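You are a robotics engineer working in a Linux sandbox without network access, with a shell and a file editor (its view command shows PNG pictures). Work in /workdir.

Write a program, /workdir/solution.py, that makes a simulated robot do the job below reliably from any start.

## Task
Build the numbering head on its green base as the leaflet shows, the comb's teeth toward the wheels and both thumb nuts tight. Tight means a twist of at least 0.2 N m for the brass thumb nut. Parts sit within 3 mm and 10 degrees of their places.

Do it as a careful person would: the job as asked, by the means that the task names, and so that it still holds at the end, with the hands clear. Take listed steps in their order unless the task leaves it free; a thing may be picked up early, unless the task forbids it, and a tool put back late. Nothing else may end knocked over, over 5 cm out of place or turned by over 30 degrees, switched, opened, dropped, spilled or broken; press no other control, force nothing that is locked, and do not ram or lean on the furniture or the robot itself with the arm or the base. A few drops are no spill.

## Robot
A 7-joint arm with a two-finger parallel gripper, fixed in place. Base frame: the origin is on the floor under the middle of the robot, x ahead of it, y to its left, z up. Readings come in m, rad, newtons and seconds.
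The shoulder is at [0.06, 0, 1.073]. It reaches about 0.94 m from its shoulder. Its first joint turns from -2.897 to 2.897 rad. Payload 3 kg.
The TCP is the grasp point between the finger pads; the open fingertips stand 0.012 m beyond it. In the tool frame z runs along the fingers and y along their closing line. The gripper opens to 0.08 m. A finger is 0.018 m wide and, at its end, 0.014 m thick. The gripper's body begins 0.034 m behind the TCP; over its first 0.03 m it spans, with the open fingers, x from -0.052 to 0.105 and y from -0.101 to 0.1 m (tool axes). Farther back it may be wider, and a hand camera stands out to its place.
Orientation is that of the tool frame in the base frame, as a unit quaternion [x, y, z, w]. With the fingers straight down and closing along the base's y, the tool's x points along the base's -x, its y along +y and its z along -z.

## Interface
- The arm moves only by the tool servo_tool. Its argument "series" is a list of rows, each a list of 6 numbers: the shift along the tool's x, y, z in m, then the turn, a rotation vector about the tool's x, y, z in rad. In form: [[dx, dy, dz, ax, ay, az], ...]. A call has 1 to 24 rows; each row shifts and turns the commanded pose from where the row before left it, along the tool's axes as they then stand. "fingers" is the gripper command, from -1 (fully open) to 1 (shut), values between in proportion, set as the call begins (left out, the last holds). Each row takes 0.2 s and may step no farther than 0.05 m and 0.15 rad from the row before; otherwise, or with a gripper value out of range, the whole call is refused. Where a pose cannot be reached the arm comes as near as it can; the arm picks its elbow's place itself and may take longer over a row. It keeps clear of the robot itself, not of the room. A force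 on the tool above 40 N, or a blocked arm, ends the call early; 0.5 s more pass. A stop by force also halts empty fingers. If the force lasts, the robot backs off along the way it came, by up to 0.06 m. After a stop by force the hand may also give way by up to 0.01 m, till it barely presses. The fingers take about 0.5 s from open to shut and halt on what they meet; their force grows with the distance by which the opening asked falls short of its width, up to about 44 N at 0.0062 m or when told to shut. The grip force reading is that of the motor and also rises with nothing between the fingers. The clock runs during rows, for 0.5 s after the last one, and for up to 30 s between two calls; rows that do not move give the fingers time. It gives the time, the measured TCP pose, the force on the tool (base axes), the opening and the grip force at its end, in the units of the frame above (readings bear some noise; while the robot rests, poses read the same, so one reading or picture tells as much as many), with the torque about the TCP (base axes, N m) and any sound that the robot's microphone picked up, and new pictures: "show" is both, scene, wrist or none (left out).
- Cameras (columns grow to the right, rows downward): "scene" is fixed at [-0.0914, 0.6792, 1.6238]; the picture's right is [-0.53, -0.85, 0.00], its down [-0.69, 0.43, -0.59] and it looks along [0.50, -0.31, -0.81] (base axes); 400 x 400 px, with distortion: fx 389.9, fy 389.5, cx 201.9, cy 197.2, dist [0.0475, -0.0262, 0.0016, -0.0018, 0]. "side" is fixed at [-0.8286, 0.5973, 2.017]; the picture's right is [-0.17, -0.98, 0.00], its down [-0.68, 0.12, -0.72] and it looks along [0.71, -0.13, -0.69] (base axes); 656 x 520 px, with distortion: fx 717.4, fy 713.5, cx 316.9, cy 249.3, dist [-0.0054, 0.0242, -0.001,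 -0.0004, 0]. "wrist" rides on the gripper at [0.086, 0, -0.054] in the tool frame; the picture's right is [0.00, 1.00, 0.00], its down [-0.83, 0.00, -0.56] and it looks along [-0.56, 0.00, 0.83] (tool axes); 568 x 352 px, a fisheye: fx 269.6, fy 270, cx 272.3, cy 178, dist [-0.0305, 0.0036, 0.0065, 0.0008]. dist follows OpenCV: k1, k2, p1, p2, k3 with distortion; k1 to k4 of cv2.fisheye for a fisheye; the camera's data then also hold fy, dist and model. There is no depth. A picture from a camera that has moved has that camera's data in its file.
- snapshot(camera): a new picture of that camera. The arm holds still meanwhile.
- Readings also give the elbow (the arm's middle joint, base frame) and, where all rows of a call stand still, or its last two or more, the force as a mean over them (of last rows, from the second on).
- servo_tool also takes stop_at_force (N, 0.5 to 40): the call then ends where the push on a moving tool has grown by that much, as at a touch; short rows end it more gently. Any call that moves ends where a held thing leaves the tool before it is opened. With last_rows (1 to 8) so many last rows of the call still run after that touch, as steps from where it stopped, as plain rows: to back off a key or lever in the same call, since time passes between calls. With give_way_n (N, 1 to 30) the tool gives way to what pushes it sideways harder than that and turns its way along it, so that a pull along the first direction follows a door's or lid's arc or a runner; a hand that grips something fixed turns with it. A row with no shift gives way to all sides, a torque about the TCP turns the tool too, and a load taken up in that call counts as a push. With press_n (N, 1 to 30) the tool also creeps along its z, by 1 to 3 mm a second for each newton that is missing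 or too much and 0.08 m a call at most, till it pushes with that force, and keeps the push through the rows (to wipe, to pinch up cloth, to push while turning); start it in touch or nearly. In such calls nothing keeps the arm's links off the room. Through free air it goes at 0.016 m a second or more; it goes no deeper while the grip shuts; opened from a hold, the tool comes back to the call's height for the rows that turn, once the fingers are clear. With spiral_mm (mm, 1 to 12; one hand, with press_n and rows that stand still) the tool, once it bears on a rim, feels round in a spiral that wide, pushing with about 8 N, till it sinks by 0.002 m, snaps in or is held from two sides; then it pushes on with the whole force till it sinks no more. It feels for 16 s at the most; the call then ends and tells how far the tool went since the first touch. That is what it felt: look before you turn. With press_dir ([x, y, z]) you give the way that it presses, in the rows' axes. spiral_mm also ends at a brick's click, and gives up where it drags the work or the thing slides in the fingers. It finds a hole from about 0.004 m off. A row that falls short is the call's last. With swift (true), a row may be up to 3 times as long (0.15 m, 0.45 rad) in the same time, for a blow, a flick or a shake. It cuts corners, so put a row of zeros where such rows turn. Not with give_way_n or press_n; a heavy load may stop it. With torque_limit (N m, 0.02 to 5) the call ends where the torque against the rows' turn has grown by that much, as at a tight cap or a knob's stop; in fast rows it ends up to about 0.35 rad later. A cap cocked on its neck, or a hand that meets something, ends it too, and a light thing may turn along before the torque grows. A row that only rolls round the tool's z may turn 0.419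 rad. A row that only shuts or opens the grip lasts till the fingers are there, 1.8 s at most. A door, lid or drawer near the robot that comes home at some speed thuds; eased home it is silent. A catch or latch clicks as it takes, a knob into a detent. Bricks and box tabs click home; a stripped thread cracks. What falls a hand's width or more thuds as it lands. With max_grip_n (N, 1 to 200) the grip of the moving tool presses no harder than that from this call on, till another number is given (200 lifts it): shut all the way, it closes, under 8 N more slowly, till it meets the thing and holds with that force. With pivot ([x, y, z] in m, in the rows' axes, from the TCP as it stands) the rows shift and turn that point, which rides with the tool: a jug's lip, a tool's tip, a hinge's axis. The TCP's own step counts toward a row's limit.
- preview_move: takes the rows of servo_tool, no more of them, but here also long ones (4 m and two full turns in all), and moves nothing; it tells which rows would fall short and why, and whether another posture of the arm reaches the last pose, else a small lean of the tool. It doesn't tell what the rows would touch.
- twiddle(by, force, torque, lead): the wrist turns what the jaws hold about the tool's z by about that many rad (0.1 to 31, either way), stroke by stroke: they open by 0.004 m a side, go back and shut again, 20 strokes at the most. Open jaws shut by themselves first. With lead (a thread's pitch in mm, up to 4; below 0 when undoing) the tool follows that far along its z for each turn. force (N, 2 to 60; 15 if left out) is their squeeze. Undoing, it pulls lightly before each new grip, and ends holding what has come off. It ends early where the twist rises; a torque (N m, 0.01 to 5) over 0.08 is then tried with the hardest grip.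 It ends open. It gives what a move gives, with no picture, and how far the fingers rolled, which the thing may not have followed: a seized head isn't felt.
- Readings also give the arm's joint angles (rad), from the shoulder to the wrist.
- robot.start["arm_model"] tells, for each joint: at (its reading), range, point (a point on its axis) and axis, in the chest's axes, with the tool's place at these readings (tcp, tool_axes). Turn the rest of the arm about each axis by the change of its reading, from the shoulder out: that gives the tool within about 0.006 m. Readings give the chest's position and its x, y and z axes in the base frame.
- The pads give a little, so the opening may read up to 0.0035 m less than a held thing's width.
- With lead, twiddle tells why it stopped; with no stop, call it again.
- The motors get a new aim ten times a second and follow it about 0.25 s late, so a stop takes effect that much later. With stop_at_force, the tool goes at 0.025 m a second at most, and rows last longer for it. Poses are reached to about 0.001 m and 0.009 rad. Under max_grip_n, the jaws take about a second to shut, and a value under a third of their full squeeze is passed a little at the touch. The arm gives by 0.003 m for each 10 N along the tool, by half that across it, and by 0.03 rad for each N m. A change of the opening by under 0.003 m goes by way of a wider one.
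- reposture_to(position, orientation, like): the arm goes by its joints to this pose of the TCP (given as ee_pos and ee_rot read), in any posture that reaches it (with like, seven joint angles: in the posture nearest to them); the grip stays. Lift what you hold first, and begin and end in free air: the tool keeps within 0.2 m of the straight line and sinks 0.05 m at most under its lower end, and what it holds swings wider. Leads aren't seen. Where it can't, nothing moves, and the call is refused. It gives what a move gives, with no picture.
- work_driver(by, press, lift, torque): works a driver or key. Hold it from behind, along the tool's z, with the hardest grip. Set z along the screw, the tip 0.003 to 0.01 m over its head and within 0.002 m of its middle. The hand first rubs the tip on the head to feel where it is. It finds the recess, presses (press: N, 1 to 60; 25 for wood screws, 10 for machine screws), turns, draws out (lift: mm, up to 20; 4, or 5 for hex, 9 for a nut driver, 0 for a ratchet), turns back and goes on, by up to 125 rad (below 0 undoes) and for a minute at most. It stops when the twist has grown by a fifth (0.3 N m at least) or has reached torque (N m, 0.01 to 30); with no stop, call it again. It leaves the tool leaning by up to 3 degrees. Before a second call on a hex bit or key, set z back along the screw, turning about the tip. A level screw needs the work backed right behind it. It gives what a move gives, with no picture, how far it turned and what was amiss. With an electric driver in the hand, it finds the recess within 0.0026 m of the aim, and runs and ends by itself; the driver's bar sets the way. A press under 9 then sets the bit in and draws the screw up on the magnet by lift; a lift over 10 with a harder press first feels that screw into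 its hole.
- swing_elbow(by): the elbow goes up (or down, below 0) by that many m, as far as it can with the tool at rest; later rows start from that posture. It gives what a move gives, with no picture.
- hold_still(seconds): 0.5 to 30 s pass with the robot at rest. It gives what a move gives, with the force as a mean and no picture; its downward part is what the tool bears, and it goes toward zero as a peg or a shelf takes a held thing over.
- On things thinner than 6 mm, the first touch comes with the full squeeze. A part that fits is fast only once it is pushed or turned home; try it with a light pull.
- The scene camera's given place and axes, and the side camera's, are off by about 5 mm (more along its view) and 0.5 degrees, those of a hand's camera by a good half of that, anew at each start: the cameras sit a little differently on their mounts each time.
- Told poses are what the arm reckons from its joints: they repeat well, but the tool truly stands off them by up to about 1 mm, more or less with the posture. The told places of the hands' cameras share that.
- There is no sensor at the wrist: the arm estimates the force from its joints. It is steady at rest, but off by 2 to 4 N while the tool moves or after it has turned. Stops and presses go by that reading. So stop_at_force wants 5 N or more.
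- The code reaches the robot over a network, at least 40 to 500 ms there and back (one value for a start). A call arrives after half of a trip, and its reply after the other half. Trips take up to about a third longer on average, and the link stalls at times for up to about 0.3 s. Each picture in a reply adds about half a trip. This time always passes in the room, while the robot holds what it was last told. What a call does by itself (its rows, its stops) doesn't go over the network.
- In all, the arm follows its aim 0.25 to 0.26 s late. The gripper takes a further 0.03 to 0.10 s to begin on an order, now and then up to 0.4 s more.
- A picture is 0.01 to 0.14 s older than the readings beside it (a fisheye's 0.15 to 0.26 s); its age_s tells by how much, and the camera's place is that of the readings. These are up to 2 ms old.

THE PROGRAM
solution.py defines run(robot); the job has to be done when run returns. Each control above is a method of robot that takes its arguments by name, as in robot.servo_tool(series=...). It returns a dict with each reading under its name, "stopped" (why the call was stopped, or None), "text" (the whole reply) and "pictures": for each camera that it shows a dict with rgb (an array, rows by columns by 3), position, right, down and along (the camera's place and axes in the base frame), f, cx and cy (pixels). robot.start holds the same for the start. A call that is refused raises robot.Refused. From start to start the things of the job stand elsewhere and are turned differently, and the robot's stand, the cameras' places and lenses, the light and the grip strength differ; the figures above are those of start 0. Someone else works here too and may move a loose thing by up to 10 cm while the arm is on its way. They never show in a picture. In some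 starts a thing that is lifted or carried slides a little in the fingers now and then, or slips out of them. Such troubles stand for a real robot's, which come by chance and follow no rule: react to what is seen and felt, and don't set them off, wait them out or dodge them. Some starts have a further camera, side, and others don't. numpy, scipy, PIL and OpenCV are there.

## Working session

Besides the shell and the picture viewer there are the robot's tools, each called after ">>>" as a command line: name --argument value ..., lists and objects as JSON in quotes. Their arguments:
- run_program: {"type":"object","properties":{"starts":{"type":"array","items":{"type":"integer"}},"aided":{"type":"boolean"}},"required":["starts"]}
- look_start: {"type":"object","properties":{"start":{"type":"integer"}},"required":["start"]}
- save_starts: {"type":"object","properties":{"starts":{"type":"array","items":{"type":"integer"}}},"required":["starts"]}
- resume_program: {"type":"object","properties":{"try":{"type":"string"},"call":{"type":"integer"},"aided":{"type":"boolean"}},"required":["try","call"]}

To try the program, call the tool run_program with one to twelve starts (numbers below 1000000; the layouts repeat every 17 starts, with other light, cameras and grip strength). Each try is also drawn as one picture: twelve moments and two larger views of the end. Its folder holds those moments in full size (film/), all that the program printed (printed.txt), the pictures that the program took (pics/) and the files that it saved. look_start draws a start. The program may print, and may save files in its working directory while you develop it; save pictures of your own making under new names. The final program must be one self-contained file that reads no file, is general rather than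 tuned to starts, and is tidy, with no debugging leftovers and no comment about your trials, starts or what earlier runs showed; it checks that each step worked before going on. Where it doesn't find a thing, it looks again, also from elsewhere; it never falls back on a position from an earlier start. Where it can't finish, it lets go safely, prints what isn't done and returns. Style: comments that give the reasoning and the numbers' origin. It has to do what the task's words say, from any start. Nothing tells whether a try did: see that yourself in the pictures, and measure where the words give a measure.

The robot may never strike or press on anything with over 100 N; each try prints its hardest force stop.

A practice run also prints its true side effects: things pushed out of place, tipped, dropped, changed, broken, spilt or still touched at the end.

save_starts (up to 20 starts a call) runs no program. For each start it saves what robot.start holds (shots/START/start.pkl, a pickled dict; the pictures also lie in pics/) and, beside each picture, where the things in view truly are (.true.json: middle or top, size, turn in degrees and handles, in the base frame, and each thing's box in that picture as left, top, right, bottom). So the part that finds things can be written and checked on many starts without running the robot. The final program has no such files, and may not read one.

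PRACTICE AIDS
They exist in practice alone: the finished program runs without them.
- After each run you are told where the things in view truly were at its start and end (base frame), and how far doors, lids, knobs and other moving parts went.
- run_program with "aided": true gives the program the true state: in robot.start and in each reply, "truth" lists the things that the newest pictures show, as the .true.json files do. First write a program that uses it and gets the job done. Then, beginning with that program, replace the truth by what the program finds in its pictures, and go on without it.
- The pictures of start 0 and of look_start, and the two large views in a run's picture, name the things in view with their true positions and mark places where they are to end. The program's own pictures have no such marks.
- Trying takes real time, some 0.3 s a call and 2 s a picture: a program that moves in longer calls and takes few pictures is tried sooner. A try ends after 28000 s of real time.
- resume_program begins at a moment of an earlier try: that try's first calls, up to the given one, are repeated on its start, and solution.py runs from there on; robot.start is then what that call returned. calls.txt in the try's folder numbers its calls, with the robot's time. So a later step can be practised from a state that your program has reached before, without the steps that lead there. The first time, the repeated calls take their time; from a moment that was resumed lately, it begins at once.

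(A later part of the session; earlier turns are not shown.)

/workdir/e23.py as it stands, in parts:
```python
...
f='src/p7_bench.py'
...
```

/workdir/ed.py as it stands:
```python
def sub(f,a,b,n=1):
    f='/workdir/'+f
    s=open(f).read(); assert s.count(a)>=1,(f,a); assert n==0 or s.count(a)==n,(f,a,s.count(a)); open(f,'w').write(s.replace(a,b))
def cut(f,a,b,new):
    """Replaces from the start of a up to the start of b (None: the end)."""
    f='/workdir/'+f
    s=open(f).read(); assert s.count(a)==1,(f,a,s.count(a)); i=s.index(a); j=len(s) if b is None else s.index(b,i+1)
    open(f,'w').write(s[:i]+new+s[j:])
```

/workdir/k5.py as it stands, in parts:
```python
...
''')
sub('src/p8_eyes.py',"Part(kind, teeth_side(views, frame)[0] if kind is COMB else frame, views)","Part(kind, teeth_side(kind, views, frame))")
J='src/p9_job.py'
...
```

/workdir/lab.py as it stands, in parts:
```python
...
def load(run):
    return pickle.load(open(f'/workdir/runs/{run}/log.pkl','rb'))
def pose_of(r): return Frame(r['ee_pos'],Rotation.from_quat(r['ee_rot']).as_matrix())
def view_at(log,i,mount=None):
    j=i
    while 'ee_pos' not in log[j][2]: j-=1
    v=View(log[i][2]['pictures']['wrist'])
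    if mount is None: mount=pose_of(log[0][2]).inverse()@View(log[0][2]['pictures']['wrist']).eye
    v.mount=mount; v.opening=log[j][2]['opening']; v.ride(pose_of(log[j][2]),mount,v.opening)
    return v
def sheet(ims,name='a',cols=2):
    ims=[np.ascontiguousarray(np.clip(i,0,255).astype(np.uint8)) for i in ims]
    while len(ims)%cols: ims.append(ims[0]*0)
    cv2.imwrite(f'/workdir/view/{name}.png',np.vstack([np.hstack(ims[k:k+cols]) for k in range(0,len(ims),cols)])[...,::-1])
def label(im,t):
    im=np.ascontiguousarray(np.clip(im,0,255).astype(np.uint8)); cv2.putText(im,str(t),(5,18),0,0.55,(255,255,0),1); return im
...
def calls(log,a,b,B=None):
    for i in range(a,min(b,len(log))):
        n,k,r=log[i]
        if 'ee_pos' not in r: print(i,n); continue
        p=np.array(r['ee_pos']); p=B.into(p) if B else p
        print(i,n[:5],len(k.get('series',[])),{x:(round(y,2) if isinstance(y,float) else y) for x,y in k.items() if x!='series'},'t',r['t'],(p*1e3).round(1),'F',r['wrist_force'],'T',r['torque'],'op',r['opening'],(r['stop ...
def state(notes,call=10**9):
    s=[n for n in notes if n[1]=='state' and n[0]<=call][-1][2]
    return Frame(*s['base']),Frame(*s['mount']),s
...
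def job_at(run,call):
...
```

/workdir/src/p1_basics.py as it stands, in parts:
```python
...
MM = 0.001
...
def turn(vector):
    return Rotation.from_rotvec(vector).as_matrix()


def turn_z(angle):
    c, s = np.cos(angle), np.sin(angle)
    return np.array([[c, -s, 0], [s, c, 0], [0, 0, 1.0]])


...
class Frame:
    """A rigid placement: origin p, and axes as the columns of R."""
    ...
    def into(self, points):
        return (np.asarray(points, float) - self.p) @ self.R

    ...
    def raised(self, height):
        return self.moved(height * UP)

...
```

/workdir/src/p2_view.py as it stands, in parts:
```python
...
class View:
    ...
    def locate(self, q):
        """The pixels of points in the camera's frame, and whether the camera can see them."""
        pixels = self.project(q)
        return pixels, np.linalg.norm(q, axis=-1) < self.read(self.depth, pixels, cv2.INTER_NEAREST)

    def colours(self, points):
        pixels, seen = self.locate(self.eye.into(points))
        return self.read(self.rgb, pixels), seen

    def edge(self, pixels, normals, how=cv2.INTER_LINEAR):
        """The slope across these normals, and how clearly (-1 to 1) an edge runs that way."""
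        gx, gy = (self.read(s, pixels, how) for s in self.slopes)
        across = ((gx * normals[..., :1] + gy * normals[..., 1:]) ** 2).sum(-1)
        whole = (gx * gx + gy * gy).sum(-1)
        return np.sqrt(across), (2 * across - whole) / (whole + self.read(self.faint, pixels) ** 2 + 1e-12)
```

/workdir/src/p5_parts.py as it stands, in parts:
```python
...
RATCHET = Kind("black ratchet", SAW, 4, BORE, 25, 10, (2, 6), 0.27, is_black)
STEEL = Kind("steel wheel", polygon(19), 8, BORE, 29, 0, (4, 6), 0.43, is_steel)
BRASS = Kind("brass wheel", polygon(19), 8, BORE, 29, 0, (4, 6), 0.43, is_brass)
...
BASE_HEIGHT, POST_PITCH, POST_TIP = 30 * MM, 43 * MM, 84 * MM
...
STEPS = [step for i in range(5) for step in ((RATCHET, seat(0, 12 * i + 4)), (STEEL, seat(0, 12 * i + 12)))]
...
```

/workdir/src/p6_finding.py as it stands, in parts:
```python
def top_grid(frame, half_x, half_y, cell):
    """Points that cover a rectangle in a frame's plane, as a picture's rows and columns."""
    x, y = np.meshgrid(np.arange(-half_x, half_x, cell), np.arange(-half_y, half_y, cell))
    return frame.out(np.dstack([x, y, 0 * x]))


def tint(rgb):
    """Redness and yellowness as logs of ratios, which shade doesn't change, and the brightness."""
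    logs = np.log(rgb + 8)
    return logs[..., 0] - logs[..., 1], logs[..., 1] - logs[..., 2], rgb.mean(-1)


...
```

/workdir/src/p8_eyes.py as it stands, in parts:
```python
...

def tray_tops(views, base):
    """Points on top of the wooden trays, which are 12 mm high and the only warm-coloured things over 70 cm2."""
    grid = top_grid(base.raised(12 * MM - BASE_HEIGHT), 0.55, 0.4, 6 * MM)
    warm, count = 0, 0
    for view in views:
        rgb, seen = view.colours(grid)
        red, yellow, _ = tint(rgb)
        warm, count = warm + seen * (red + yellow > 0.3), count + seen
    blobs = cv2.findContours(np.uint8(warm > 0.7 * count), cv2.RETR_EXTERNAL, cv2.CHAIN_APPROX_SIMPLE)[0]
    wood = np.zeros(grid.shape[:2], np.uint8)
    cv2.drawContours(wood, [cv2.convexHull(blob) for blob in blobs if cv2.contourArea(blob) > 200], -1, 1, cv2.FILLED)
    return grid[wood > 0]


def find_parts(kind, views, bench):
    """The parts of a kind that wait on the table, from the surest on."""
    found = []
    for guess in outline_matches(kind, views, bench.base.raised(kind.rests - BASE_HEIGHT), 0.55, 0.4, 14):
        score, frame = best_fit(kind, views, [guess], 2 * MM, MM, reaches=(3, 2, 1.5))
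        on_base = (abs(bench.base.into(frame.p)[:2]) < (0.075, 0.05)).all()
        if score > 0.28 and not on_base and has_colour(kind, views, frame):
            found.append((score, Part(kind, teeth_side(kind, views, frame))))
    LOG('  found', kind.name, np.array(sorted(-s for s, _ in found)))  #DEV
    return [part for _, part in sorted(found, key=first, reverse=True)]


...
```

```bash
cd /workdir; grep -H "teeth" runs/030*/dev.txt | cut -c6-130; grep -H "TROUBLE" runs/030*/dev.txt | grep -v start182 | cut -c1-150
```

```text
030_start179/dev.txt:  teeth [0.08 0.1  0.08 0.37] err [ 0.1 -1.1  0.1] tilt 0 dyaw -0
030_start179/dev.txt:  teeth [0.73 0.11 0.11 0.18] err [ 0.1 -1.1  0.2] tilt 0 dyaw -1
030_start179/dev.txt:  teeth [0.69 0.14 0.   0.17] err [ 0.1 -1.   0.2] tilt 0 dyaw -1
030_start179/dev.txt:  teeth [0.   0.29 0.05 0.12] err [ 0.1 -1.2  0.2] tilt 0 dyaw -1
030_start181/dev.txt:  teeth [0.04 0.09 0.31 0.07] err [-0.7  0.   0.2] tilt 0 dyaw 1
030_start181/dev.txt:  teeth [0.46 0.04 0.05 0.04] err [-0.4  0.2  0.9] tilt 0 dyaw 0
030_start181/dev.txt:  teeth [0.   0.05 0.03 0.03] err [-0.5  0.3  1.2] tilt 0 dyaw -0
030_start181/dev.txt:  teeth [0.   0.08 0.01 0.12] err [-0.4  0.1  0.3] tilt 0 dyaw -1
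030_start182/dev.txt:  teeth [0.01 0.09 0.04 0.3 ] err [ 0.3 -0.5 -0.3] tilt 0 dyaw 0
030_start182/dev.txt:  teeth [0.07 0.12 0.09 0.  ] err [341.4  50.3  -0.9] tilt 0 dyaw -148
030_start182/dev.txt:  teeth [0.38 0.04 0.08 0.03] err [ 0.5 -0.   0. ] tilt 0 dyaw -0
030_start182/dev.txt:  teeth [0.   0.11 0.01 0.25] err [ 0.6 -0.1  0.5] tilt 0 dyaw -1
030_start182/dev.txt:  teeth [0.   0.04 0.03 0.13] err [ 0.5 -0.4 -0.1] tilt 0 dyaw -2
030_start183/dev.txt:  teeth [0.16 0.2  0.76 0.05] err [-0.2  0.3  0.7] tilt 0 dyaw 1
030_start183/dev.txt:  teeth [0.69 0.07 0.05 0.12] err [-0.3  0.3  1.1] tilt 0 dyaw -0
030_start183/dev.txt:  teeth [0.82 0.09 0.   0.15] err [-0.4 -0.1  1.4] tilt 0 dyaw 0
030_start183/dev.txt:  teeth [0.   0.22 0.02 0.12] err [-0.4  0.9  1.5] tilt 0 dyaw -2
030_start184/dev.txt:  teeth [0.18 0.2  0.24 0.31] err [ 0.3 -0.1  0.5] tilt 0 dyaw -0
030_start184/dev.txt:  teeth [0.69 0.11 0.2  0.14] err [ 0.6 -0.   1.5] tilt 0 dyaw -0
030_start184/dev.txt:  teeth [0.57 0.   0.17 0.06] err [ 0.3 -0.6  1.9] tilt 0 dyaw 0
030_start184/dev.txt:  teeth [0.   0.3  0.04 0.12] err [-0.4  0.9  1.4] tilt 0 dyaw -1
030_start188/dev.txt:  teeth [0.17 0.15 0.16 0.21] err [-0.6  0.8  0.4] tilt 0 dyaw 0
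030_start188/dev.txt:  teeth [0.72 0.09 0.26 0.27] err [-0.8  1.2  0.9] tilt 0 dyaw 0
030_start188/dev.txt:  teeth [0.66 0.14 0.   0.19] err [-1.1  0.8  1. ] tilt 0 dyaw 0
030_start188/dev.txt:  teeth [0.   0.31 0.03 0.13] err [-1.9  0.6  1.3] tilt 0 dyaw -1
030_start191/dev.txt:  teeth [0.13 0.61 0.09 0.33] err [-0.2 -0.6  0.7] tilt 0 dyaw -1
030_start191/dev.txt:  teeth [0.35 0.23 0.28 0.15] err [-20.4  -3.4  -0.6] tilt 0 dyaw -169
030_start191/dev.txt:  teeth [0.67 0.11 0.09 0.11] err [ 0.  -0.3  1.2] tilt 0 dyaw -1
030_start191/dev.txt:  teeth [0.76 0.1  0.   0.12] err [ 0.  -0.8  1.2] tilt 0 dyaw -0
030_start191/dev.txt:  teeth [0.   0.32 0.05 0.18] err [-0.7 -0.3  1.2] tilt 0 dyaw -1
030_start194/dev.txt:  teeth [0.33 0.06 0.57 0.  ] err [ 1.1 -0.1 -0.3] tilt 0 dyaw -1
030_start194/dev.txt:  teeth [0.69 0.08 0.05 0.12] err [0.3 0.1 0.9] tilt 0 dyaw -0
030_start194/dev.txt:  teeth [0.47 0.   0.35 0.07] err [0.3 0.4 1. ] tilt 0 dyaw 0
030_start194/dev.txt:  teeth [0.   0.23 0.02 0.16] err [ 0.8 -0.2  1. ] tilt 0 dyaw -1
runs/030_start183/dev.txt:TROUBLE steel wheel it slipped out of the fingers call 44 None
runs/030_start183/dev.txt:TROUBLE steel wheel it slipped out of the fingers call 64 None
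runs/030_start188/dev.txt:TROUBLE black ratchet it slipped out of the fingers call 32 None
```

```bash
cd /workdir; sed -n '15,63p;193,221p' runs/030_start182/dev.txt | cut -c1-210; cat > k7.py <<'E'
from lab import *
log,notes=load('030_start182')
B,M,s=state(notes,60)
calls(log,50,58,B); calls(log,85,93,B)
fixed=s['fixed']
ims=[]
for i in (47,49,51,53):
    v=view_at(log,i,M); im=label(v.rgb,i)
    px,seen=v.locate(v.eye.into(fixed[:,:3]))
    for p in px[seen]: cv2.circle(im,tuple(np.int32(p).tolist()),0,(0,255,0),-1)
    ims.append(im)
sheet(ims,'a')
E
python3 k7.py | cut -c1-200
```

```text
STEP 1 black ratchet call 25
 hover black ratchet sup 0.63 [0.45 0.87 0.54] err [ 0.9  0.1 -0.3] tilt 0
 pick black ratchet yaw -0.61 pitch 0.00 roll 0.00 spare 400 open 0.05 pinch [0. 0. 6.] call 28
   short stopped in row 8: the held thing left the tool; the commanded pose is now the measured one [ 41.32  14.22 -10.82  -2.75   2.91 128.31] [-1.9, -0.2, -2.5] [0.497, 0.204, 0.367, 2.367, -0.133, 0.592, -0.
TROUBLE black ratchet it slipped out of the fingers call 32 None
   NEW black ratchet [343. 341. 742.] yaw -50.0 tilt 0 call 35
  base sup 0.82 [ 0.28 -0.12 -0.1 ] -0.1
 seat sup 0.08 [ 0.   -0.03 -0.21] False err [59.6 89.  28.6] tilt 0 t 72.4
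 seat sup 0.13 [-0.05 -0.01 62.82] False err [59.5 89.  91.6] tilt 0 t 72.4
  base sup 0.75 [-0.38  0.37 -0.03] -0.2
 seat sup 0.11 [0.08 0.05 0.48] False err [59.7 88.5 29.2] tilt 0 t 75.2
 seat sup 0.12 [ 0.02  0.14 39.61] False err [59.6 88.6 68.4] tilt 0 t 75.2
  base sup 0.78 [ 0.38 -0.37  0.06] 0.2
 seat sup 0.10 [0.09 0.08 0.41] False err [59.7 89.1 29.2] tilt 0 t 78.8
 seat sup 0.15 [-0.02  0.23 62.04] False err [59.6 89.2 90.8] tilt 0 t 78.8
  base sup 0.72 [-0.02  0.66 -0.05] 0.0
  spots [0.55 0.1  0.06 0.06]
  inspect black ratchet [-24. 104. -27.] sup 0.62 True tilt 0 err [ 0.3 -0.2 -1.2] tilt 0 call 51
 hover black ratchet sup 0.64 [-0.2   0.51  0.49] err [ 0.1  0.3 -0.7] tilt 0
 pick black ratchet yaw -0.10 pitch 0.00 roll 0.00 spare 331 open 0.0399 pinch [-0.   -0.    9.75] call 53
   short stopped in row 5: the force on the tool changed by as much as was asked; the commanded pose now lies on the row's line, as far along as the tool got [ -0.17  -0.1  -12.59   1.39  -4.25  -8.32] [-0.2, -
TROUBLE black ratchet the fingers met something on the way down call 54 None
  base sup 0.73 [-0.05 -0.2   0.06] 0.1
  spots [0.55 0.15 0.14 0.1  0.1  0.08]
  inspect black ratchet [-24. 104. -27.] sup 0.61 True tilt 0 err [ 0.2 -0.4 -1.2] tilt 0 call 68
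 hover black ratchet sup 0.66 [0.02 0.94 0.51] err [ 0.2  0.5 -0.7] tilt 0
 pick black ratchet yaw -0.10 pitch 0.00 roll 0.00 spare 330 open 0.0395 pinch [-0.   -0.    9.75] call 70
   short stopped in row 5: the force on the tool changed by as much as was asked; the commanded pose now lies on the row's line, as far along as the tool got [ -0.45  -0.69 -12.57   2.83  -0.01  -0.13] [-0.2, -
TROUBLE black ratchet the fingers met something on the way down call 71 None
  base sup 0.73 [-0.23  0.19 -0.01] -0.1
  spots [0.51 0.08 0.07 0.07]
  inspect black ratchet [-24. 104. -27.] sup 0.61 True tilt 0 err [ 0.4 -0.2 -1.2] tilt 0 call 85
 drag black ratchet yaw -0.88 pitch 0.00 [-21.11 104.23 -28.  ] [22.05 12.8   0.  ] call 85
   short stopped in row 10: the force on the tool changed by as much as was asked; the commanded pose now lies on the row's line, as far along as the tool got [-0.07 -0.27 -3.73  1.85  0.77  1.36] [-0.5, -1.9, 
  touch [ 0.24 -0.14  0.73] [-0.5, -1.9, 1.5]
   short stopped in row 5: the force on the tool passed its limit at 40 N (the readings are from after the stop); the commanded pose is now the measured one [ -6.76 -11.82  -0.08   0.76  -1.85   0.  ] [0.5, -1.
  dragged [13.37 -3.74  0.83] [0.5, -1.2, 0.1] stopped in row 5: the force on the tool passed its limit at 40 N (the readings are from after the stop); the commanded pose is now the measured one
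   NEW black ratchet [336. 343. 742.] yaw -50.0 tilt 0 call 92
  inspect black ratchet [ -5.67 113.19 -28.  ] sup 0.61 True tilt 0 err [ 0.2  0.1 -1.2] tilt 0 call 96
 hover black ratchet sup 0.66 [-0.85 -0.04  0.54] err [-0.6  0.  -0.7] tilt 0
 pick black ratchet yaw 1.14 pitch 0.10 roll 0.00 spare 339 open 0.05 pinch [-1.86 -0.   11.  ] call 98
   short stopped in row 3: the force on the tool changed by as much as was asked; the commanded pose now lies on the row's line, as far along as the tool got [ 1.02 -0.37 -6.08  0.34  1.13 -3.43] [-0.4, 0.2, 0.
  felt [0.51 0.21 0.15] tips over table 0.9 [-0.4, 0.2, 0.7]
  slow [0.61 0.21 0.65] 0.0304 [0.9, -0.3, 0.0] None
 hand sup 0.67 [ 0.61  0.07 -0.6 ] [ 0.05  0.14 -0.6 ] err [ 1.2 -0.1 -0.6] tilt 0 op 0.0297
  base sup 0.83 [ 0.25 -0.63 -0.02] -0.5
 thread True depth 38.1 drop 46 F [0.1, 0.8, -0.6] yaw -0.24
  base sup 0.81 [0.12 0.11 0.03] 0.5
 seat sup 0.49 [-0.03 -0.18  0.  ] True err [ 0.4 -0.2 -1.2] tilt 0 t 228.4
STEP 14 top plate call 292
 hover top plate sup 0.84 [-0.04 -0.25  0.85] err [ 1.3 -0.8 -0.7] tilt 0 dyaw 0
 pick top plate yaw -2.33 pitch 0.00 roll 0.00 spare 181 open 0.0514 pinch [0. 0. 6.] call 294
   short stopped in row 10: the held thing left the tool; the commanded pose is now the measured one [ 171.58  -22.     80.13    7.76   -0.46 2475.42] [-2.7, 0.5, -3.5] [0.309, 0.565, 0.271, 2.094, -0.304, 0.51
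TROUBLE top plate it slipped out of the fingers call 298 None
   NEW red top plate [568. 299. 759.] yaw -44.0 tilt 0 call 302
  base sup 0.56 [ 0.21  1.2  -0.09] -0.0
  spots [0.3]
  inspect top plate [-220.  -32.  -27.] sup 0.75 True tilt 0 err [ 0.7 -1.  -1.2] tilt 0 dyaw -180 call 312
 hover top plate sup 0.84 [ 0.56 -0.36  0.52] err [ 1.2 -1.3 -0.7] tilt 0 dyaw -180
 pick top plate yaw -2.07 pitch 0.00 roll 0.00 spare 193 open 0.0522 pinch [-0.  -0.  10.5] call 315
   short stopped in row 3: the force on the tool changed by as much as was asked; the commanded pose now lies on the row's line, as far along as the tool got [-0.17  0.2  -4.71 -4.46 -0.37 -0.6 ] [0.0, 0.3, 1.0
  felt [ 0.26  0.03 -1.29] tips over table 16.7 [0.0, 0.3, 1.0]
  slow [-0.64  0.43 -1.39] 0.0318 [0.1, 0.5, -0.3] None
   short stopped in row 7: the held thing left the tool; the commanded pose is now the measured one [ 172.52  -22.49   82.57    1.61  -12.11 2558.49] [-0.4, 1.3, -0.5] [0.36, 0.555, 0.218, 2.101, -0.237, 0.503,
TROUBLE top plate it slipped out of the fingers call 322 None
  base sup 0.61 [-0.34 -0.51 -0.  ] 0.4
  spots [0.3]
  inspect top plate [-220.  -28.  -27.] sup 0.75 True tilt 0 err [ 0.9 -1.1 -1.2] tilt 0 dyaw 179 call 336
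 hover top plate sup 0.81 [ 0.54 -0.35  0.44] err [ 1.5 -1.4 -0.8] tilt 0 dyaw 179
 pick top plate yaw -2.07 pitch 0.00 roll 0.00 spare 193 open 0.0522 pinch [-0.  -0.  10.5] call 339
   short stopped in row 4: the force on the tool changed by as much as was asked; the commanded pose now lies on the row's line, as far along as the tool got [ 0.13  0.46 -4.79 -0.74 -1.86  1.9 ] [-0.6, -0.4, 0
  felt [ 0.22  0.42 -1.21] tips over table 16.7 [-0.6, -0.4, 0.5]
  slow [ 0.02  0.32 -1.21] 0.0318 [-1.0, 0.6, -0.1] None
 hand sup 0.77 [-0.02  0.21 -0.37] [-0.01  0.22  0.21] err [ 0.9 -0.2 -0.1] tilt 0 dyaw 180 op 0.0318
  base sup 0.80 [ 0.08 -0.94  0.14] -0.3
 thread True depth 11.9 drop 2 F [-0.7, -1.6, -3.7] yaw 0.67
  base sup 0.77 [0.03 0.4  0.19] -0.0
 seat sup 0.71 [0.23 0.15 1.59] True err [0.5 0.2 0.4] tilt 0 dyaw 0 t 663.7
50 servo 20 {'fingers': -1.0} t 101.0 [-25.8  96.9  80.5] F [-3.2, 2.4, -0.8] T [-0.17, -0.3, -0.09] op 0.0798  
51 snapshot
52 servo 21 {'fingers': 0.01} t 109.6 [-21.4 105.3   3.7] F [-1.2, 0.7, -0.9] T [-0.05, -0.12, 0.03] op 0.0399  
53 snapshot
54 servo 8 {'stop_at_force': 9} t 111.3 [-20.6 104.4  -5.2] F [-0.2, -0.3, 0.1] T [-0.09, 0.13, -0.11] op 0.0395 stopped in row 5: the force on the too 
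55 servo 2 {'fingers': -0.04, 'max_grip_n': 200} t 112.8 [-20.6 104.4  -5. ] F [0.5, -0.9, 0.0] T [0.11, 0.04, -0.09] op 0.0416  
56 servo 5 {} t 114.4 [-20.3 104.5  24.3] F [0.8, -0.7, 0.6] T [0.0, 0.18, -0.28] op 0.0416  
57 servo 13 {'fingers': -1.0} t 117.6 [-224.6   33.1  239.6] F [0.5, -0.4, -0.2] T [-0.04, -0.03, -0.34] op 0.0794  
85 snapshot
86 servo 24 {'fingers': 1.0} t 182.3 [-22.3 104.5   1.1] F [0.3, -1.8, -1.0] T [0.2, 0.17, -0.24] op 0.0  
87 servo 2 {'fingers': 1.0} t 183.3 [-22.3 104.9   1. ] F [-0.3, -1.8, -0.8] T [0.29, 0.15, -0.2] op 0.0  
88 servo 10 {'stop_at_force': 5} t 185.9 [-21.5 104.7 -13.3] F [-0.5, -1.9, 1.5] T [0.05, -0.19, 0.14] op 0.0 stopped in row 10: the force on the to 
89 servo 7 {'press_n': 4, 'press_dir': [0.0, 0.0, 1.0]} t 187.4 [-11.3 110.7 -13.2] F [0.5, -1.2, 0.1] T [0.17, -0.09, -0.07] op 0.0 stopped in row 5: the force on the too 
90 servo 4 {} t 188.8 [-11.8 110.6   7. ] F [-0.2, -0.9, -0.6] T [0.09, -0.15, -0.15] op 0.0  
91 servo 13 {'fingers': -1.0} t 192.0 [  0.8 116.9  79.4] F [1.3, -1.6, 2.2] T [0.0, -0.14, -0.3] op 0.0798  
92 snapshot
```

View /workdir/view/a.png

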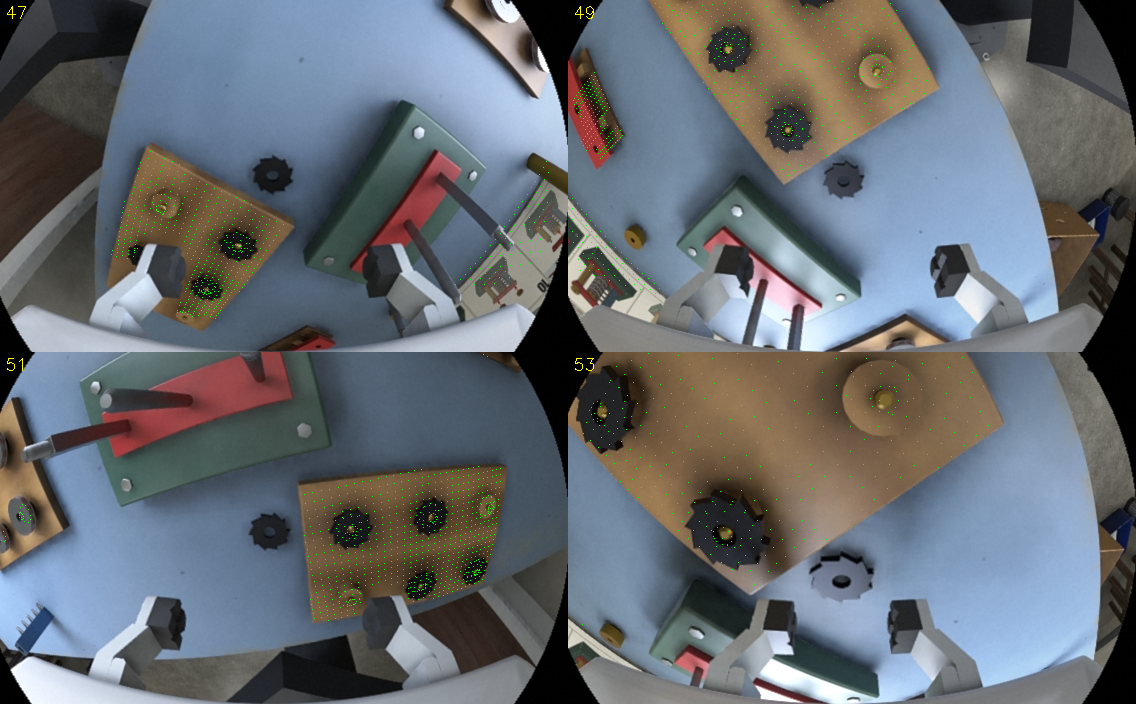

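```bash
cd /workdir; cat > k8.py <<'E'
from lab import *
log,notes=load('030_start182')
B,M,s=state(notes,295)
calls(log,293,300,B); calls(log,316,323,B)
for c in (298,322):
    P=pose_of(log[c-1][2])
    for row in log[c][1]['series'][:11]:
        P=Frame(P.p+P.R@row[:3],P.R@turn(row[3:])); print((B.into(P.p)*1e3).round(),end=' ')
    print()
ims=[]
for i in (294,312,315,339):
    v=view_at(log,i,M); im=label(v.rgb,i); ims.append(im)
sheet(ims,'a')
E
python3 k8.py | cut -c1-260; grep -h -B3 "slipped" runs/0[23]*/dev.txt | grep "short" | grep -o "row [0-9]*" | sort | uniq -c
```

```text
293 servo 11 {'fingers': -0.3} t 521.0 [-236.   -31.1   21.7] F [0.9, 0.2, 1.6] T [-0.01, 0.16, -0.02] op 0.0514  
294 snapshot
295 servo 9 {'stop_at_force': 9} t 523.6 [-236.3  -31.6   -4.4] F [-0.1, -1.5, -1.1] T [0.04, -0.17, 0.05] op 0.0514  
296 servo 2 {'fingers': 1.0, 'max_grip_n': 200} t 524.8 [-236.3  -31.6   -4.3] F [-0.1, -1.3, -1.0] T [0.08, -0.15, 0.11] op 0.0318  
297 servo 2 {} t 525.8 [-236.   -30.9   10.7] F [-0.4, -0.6, -4.8] T [0.05, -0.15, -0.19] op 0.0318  
298 servo 24 {} t 528.7 [-171.4  -21.9   26.9] F [-2.7, 0.5, -3.5] T [0.0, -0.32, 0.08] op 0.0 stopped in row 10: the held thing left 
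299 servo 2 {'fingers': -0.1, 'max_grip_n': 200} t 529.9 [-171.9  -21.7   26.8] F [-2.7, 0.0, -3.4] T [0.09, -0.28, -0.04] op 0.0444  
316 servo 8 {'stop_at_force': 9} t 581.6 [-211.7  -25.2   -0.1] F [-0.9, -0.2, 1.0] T [0.03, -0.15, -0.11] op 0.0522  
317 servo 3 {'stop_at_force': 6} t 582.9 [-211.7  -25.3   -1.3] F [0.0, 0.3, 1.0] T [-0.01, 0.15, 0.0] op 0.0518 stopped in row 3: the force on the too 
318 servo 1 {} t 583.7 [-210.9  -24.8   -1.5] F [0.0, 0.8, -0.2] T [-0.01, 0.14, 0.06] op 0.0522  
319 servo 6 {'fingers': 1.0, 'max_grip_n': 7} t 587.1 [-210.8  -24.9   -1.4] F [0.1, 0.5, -0.3] T [0.03, 0.08, 0.07] op 0.0318  
320 servo 2 {'fingers': 1.0, 'max_grip_n': 200} t 588.1 [-210.8  -24.9   -1.4] F [-0.2, 0.4, -0.3] T [0.03, 0.07, 0.05] op 0.0318  
321 servo 2 {} t 589.1 [-211.4  -25.2   13.6] F [1.9, 0.7, -1.7] T [-0.12, 0.21, -0.08] op 0.0318  
322 servo 24 {} t 591.5 [-173.1  -21.    27.6] F [-0.4, 1.3, -0.5] T [-0.1, 0.11, 0.04] op 0.0 stopped in row 7: the held thing left  
[-236.  -31.   27.] [-227.  -30.   27.] [-217.  -28.   27.] [-208.  -27.   27.] [-198.  -26.   27.] [-189.  -25.   27.] [-179.  -24.   27.] [-170.  -22.   27.] [-160.  -21.   27.] [-151.  -20.   27.] [-142.  -19.   27.] 
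[-211.  -25.   27.] [-202.  -24.   27.] [-193.  -23.   27.] [-184.  -22.   27.] [-175.  -21.   27.] [-166.  -19.   27.] [-156.  -18.   27.] [-147.  -17.   27.] [-138.  -16.   57.] [-129.  -15.   75.] [-120.  -14.   75.] 
      3 row 10
      1 row 11
      1 row 16
      1 row 2
      1 row 7
      5 row 8
```

View /workdir/view/a.png

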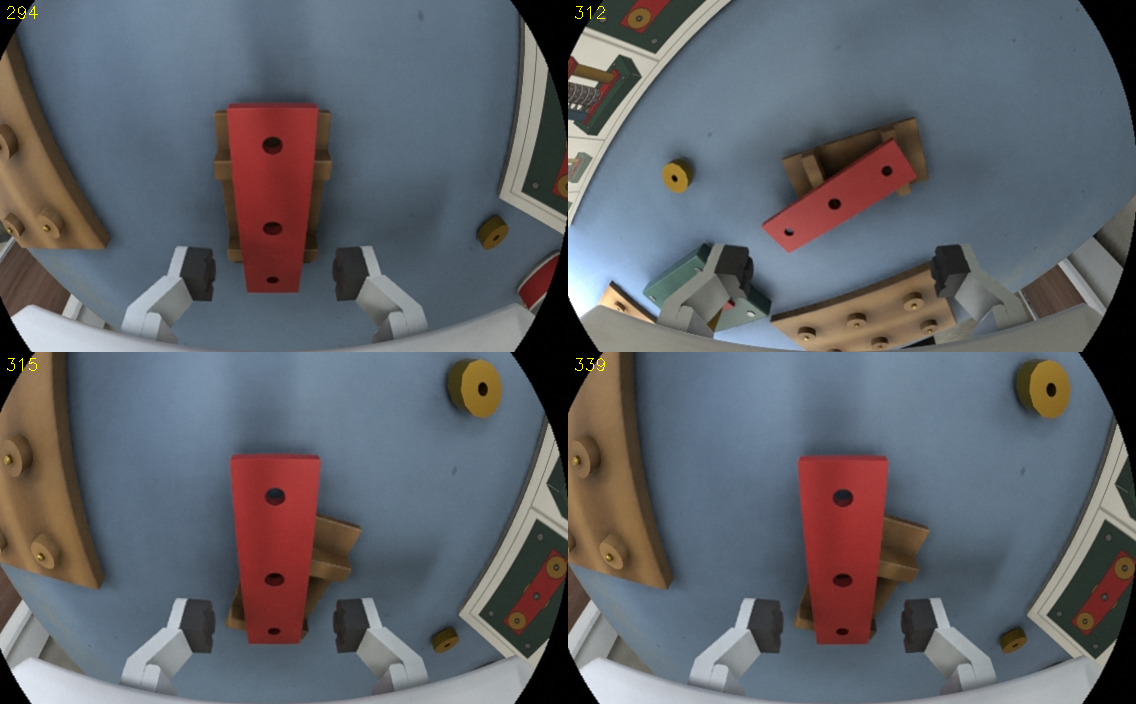

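```bash
cd /workdir; cat > k9.py <<'E'
from ed import *
cut('src/p8_eyes.py','def tray_tops(','def find_parts','''def tray_tops(views, base):
    """Points on top of the wooden trays, which are 12 mm high and the only warm-coloured things over 70 cm2."""
    cell, warm, count = 2 * MM, 0, 0
    grid = top_grid(base.raised(12 * MM - BASE_HEIGHT), 0.55, 0.4, cell)
    for view in views:
        rgb, seen = view.colours(grid)
        red, yellow, _ = tint(rgb)
        warm, count = warm + seen * (red + yellow > 0.3), count + seen
    blobs = cv2.findContours(np.uint8(warm > 0.7 * count), cv2.RETR_EXTERNAL, cv2.CHAIN_APPROX_SIMPLE)[0]
    outlines = [cv2.convexHull(blob) for blob in blobs if cv2.contourArea(blob) * cell ** 2 > 0.007]
    # A point every 6 mm does for the inside, but a finger mustn't miss the edge.
    wood, sparse = np.zeros((2, *grid.shape[:2]), np.uint8)
    sparse[::3, ::3] = cv2.drawContours(wood, outlines, -1, 1, cv2.FILLED)[::3, ::3]
    return grid[cv2.drawContours(sparse, outlines, -1, 1) > 0]


''')
E
python3 k9.py; cat > k10.py <<'E'
from lab import *
ims=[]
for run in ['030_start182','030_start191','030_start194','028_start171','028_start175','030_start184']:
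    job,log,notes=job_at(run,40); b=job.bench
    t=time.time(); P=tray_tops(job.views,b.base); print(run,len(P),time.time()-t)
    snaps=[i for i,c in enumerate(log) if c[0]=='snapshot']
    hov=[n[0] for n in notes if n[1]=='hover']
    for i in (hov[0],hov[1]) if run!='030_start182' else (51,53):
        v=view_at(log,i,job.arm.mount); im=label(v.rgb,run[4:]+' %d'%i)
        px,seen=v.locate(v.eye.into(P))
        for p in px[seen]: cv2.circle(im,tuple(np.int32(np.round(p)).tolist()),0,(0,255,0),-1)
        ims.append(im)
sheet(ims,'a',3)
E
python3 k10.py
```

```text
030_start182 937 0.08066749572753906
030_start191 1774 0.061933040618896484
030_start194 1901 0.06261348724365234
028_start171 1859 0.0677497386932373
028_start175 2012 0.06237959861755371
030_start184 2077 0.07062125205993652
```

View /workdir/view/a.png

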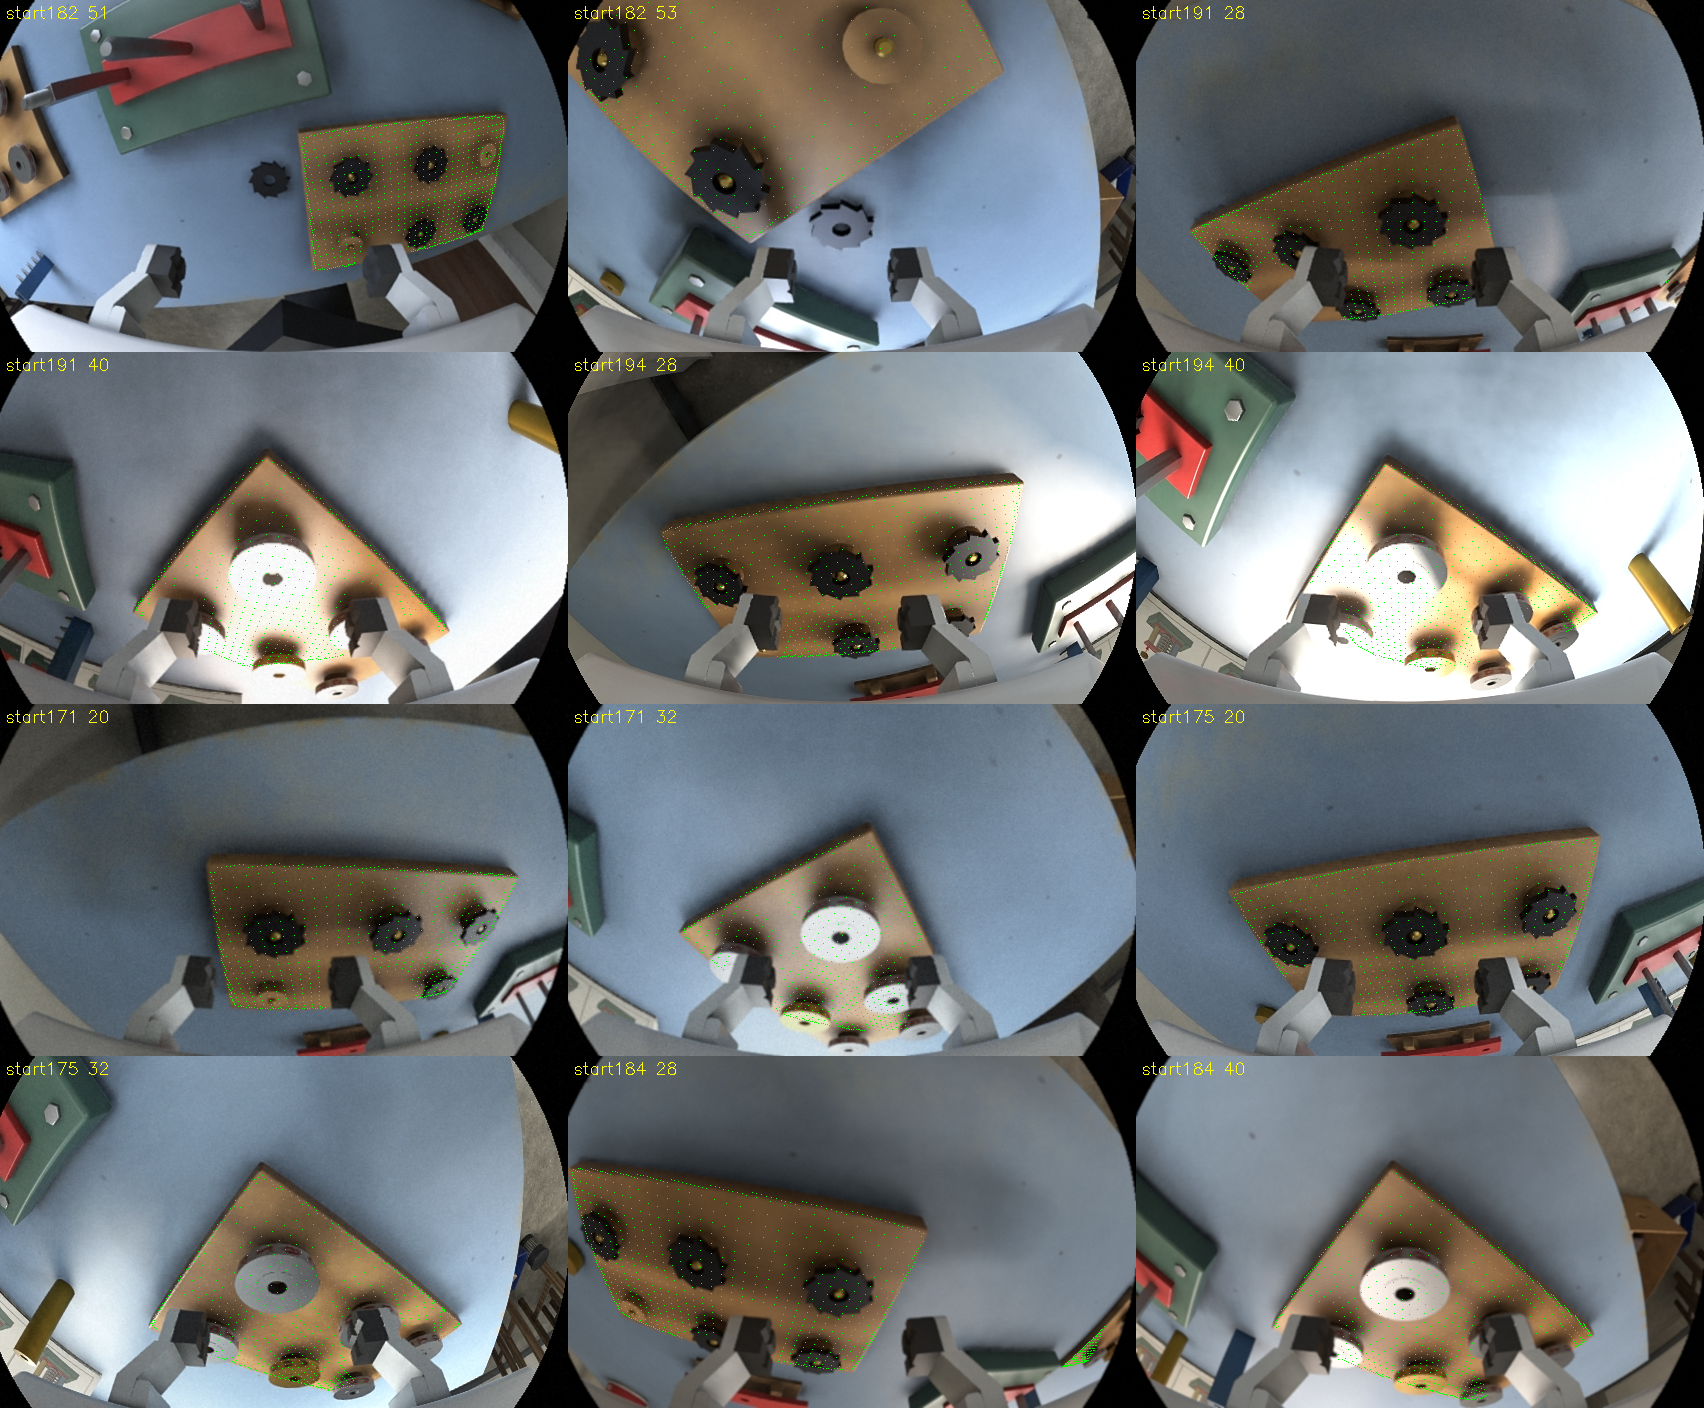

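```bash
cd /workdir; grep -n "NEW\|TROUBLE\|inspect" runs/028_start172/dev.txt | cut -c1-140; cat > k11.py <<'E'
from lab import *
for run in sorted(d.split('/')[1] for d in glob.glob('runs/0[23][068]*/log.pkl')):
    if run[:3] not in('026','028','030'): continue
    job,log,notes=job_at(run,30); b=job.bench
    P=tray_tops(job.views,b.base)
    out=[]
    for kinds in ((RATCHET,),(STEEL,BRASS)):
        _,_,s=state(notes,26)
        st=[n for n in notes if n[1]=='state'][0][2]
        K={k.name:k for k,_ in STEPS}
        pts=np.array([f[0] for n,f in st['first'] if K[n] in kinds])
        (cx,cy),(w,h),a=cv2.minAreaRect(np.float32(pts[:,:2]))
        if w<h: w,h,a=h,w,a+90
        F=Frame([cx,cy,P[0,2]],turn_z(np.radians(a))); q=F.into(P); q=q[(abs(q[:,0])<0.14)&(abs(q[:,1])<0.1)]
        out.append('%d %.0f %.0f'%(len(pts),w*1e3,h*1e3)+(' x %.0f %.0f y %.0f %.0f'%tuple(1e3*np.r_[q[:,0].min(),q[:,0].max(),q[:,1].min(),q[:,1].max()]) if len(q) else ' none'))
    print(run,' | '.join(out))
    if run=='030_start182': sheet([v.rgb for v in job.views],'a',2)
E
python3 k11.py
```

```text
46:TROUBLE steel wheel it is no longer where it was call 63 None
49:  inspect steel wheel [200.  88.  -3.] sup 0.73 True tilt 0 err [-0.1 -0.5  0.9] tilt 0 call 77
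176:   NEW brass thumb nut [787. 346. 747.] yaw 166.0 tilt 0 call 271
178:TROUBLE thumb nut it is no longer where it was call 271 None
181:  inspect thumb nut [-284. -112.  -21.] sup 0.71 True tilt 0 err [-0.2 -0.6 -0.1] tilt 0 call 285
187:   NEW brass thumb nut [410. 305. 747.] yaw -166.0 tilt 0 call 299
188:  inspect thumb nut [-43.22 183.91 -21.57] sup 0.71 True tilt 0 err [ 0.2 -0.4 -0.1] tilt 0 call 303
026_start170 5 128 64 x -95 96 y -65 64 | 6 140 70 x -106 104 y -69 70
026_start180 5 128 64 x -94 95 y -64 63 | 6 140 70 x -105 104 y -70 70
026_start185 5 128 64 x -97 97 y -65 65 | 6 140 70 x -106 104 y -69 71
026_start186 5 128 64 x -95 96 y -64 64 | 6 140 70 x -105 104 y -70 69
028_start171 5 128 64 x -95 96 y -64 65 | 6 140 70 x -105 99 y -67 68
028_start172 5 128 64 x -95 96 y -65 65 | 6 140 70 x -105 101 y -67 70
028_start173 5 128 64 x -94 94 y -63 64 | 6 140 70 x -105 104 y -69 70
028_start174 5 128 64 x -95 96 y -64 63 | 6 140 70 x -105 102 y -69 70
028_start175 5 128 64 x -95 96 y -64 64 | 6 140 70 x -105 104 y -69 70
028_start176 5 128 64 x -96 96 y -64 65 | 6 140 70 x -106 105 y -69 71
028_start177 5 128 64 x -96 96 y -64 64 | 6 140 70 x -105 103 y -52 70
028_start178 5 128 64 x -96 96 y -63 64 | 6 140 70 x -105 101 y -69 69
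030_start179 5 128 64 x -96 97 y -65 65 | 6 140 70 x -105 104 y -70 70
030_start181 5 128 64 x -95 96 y -63 64 | 6 140 70 x -104 101 y -60 69
030_start182 5 128 64 x -94 95 y -63 64 | 6 140 70 none
030_start183 5 128 64 x -96 97 y -65 65 | 6 140 70 x -106 104 y -70 70
030_start184 5 128 64 x -96 97 y -64 65 | 6 141 70 x -106 105 y -70 71
030_start188 5 128 64 x -96 97 y -64 65 | 6 140 70 x -106 104 y -70 71
030_start191 5 128 64 x -95 97 y -65 64 | 6 140 70 x -106 98 y -69 71
030_start194 5 128 64 x -96 97 y -65 65 | 6 140 70 x -106 101 y -68 71
```

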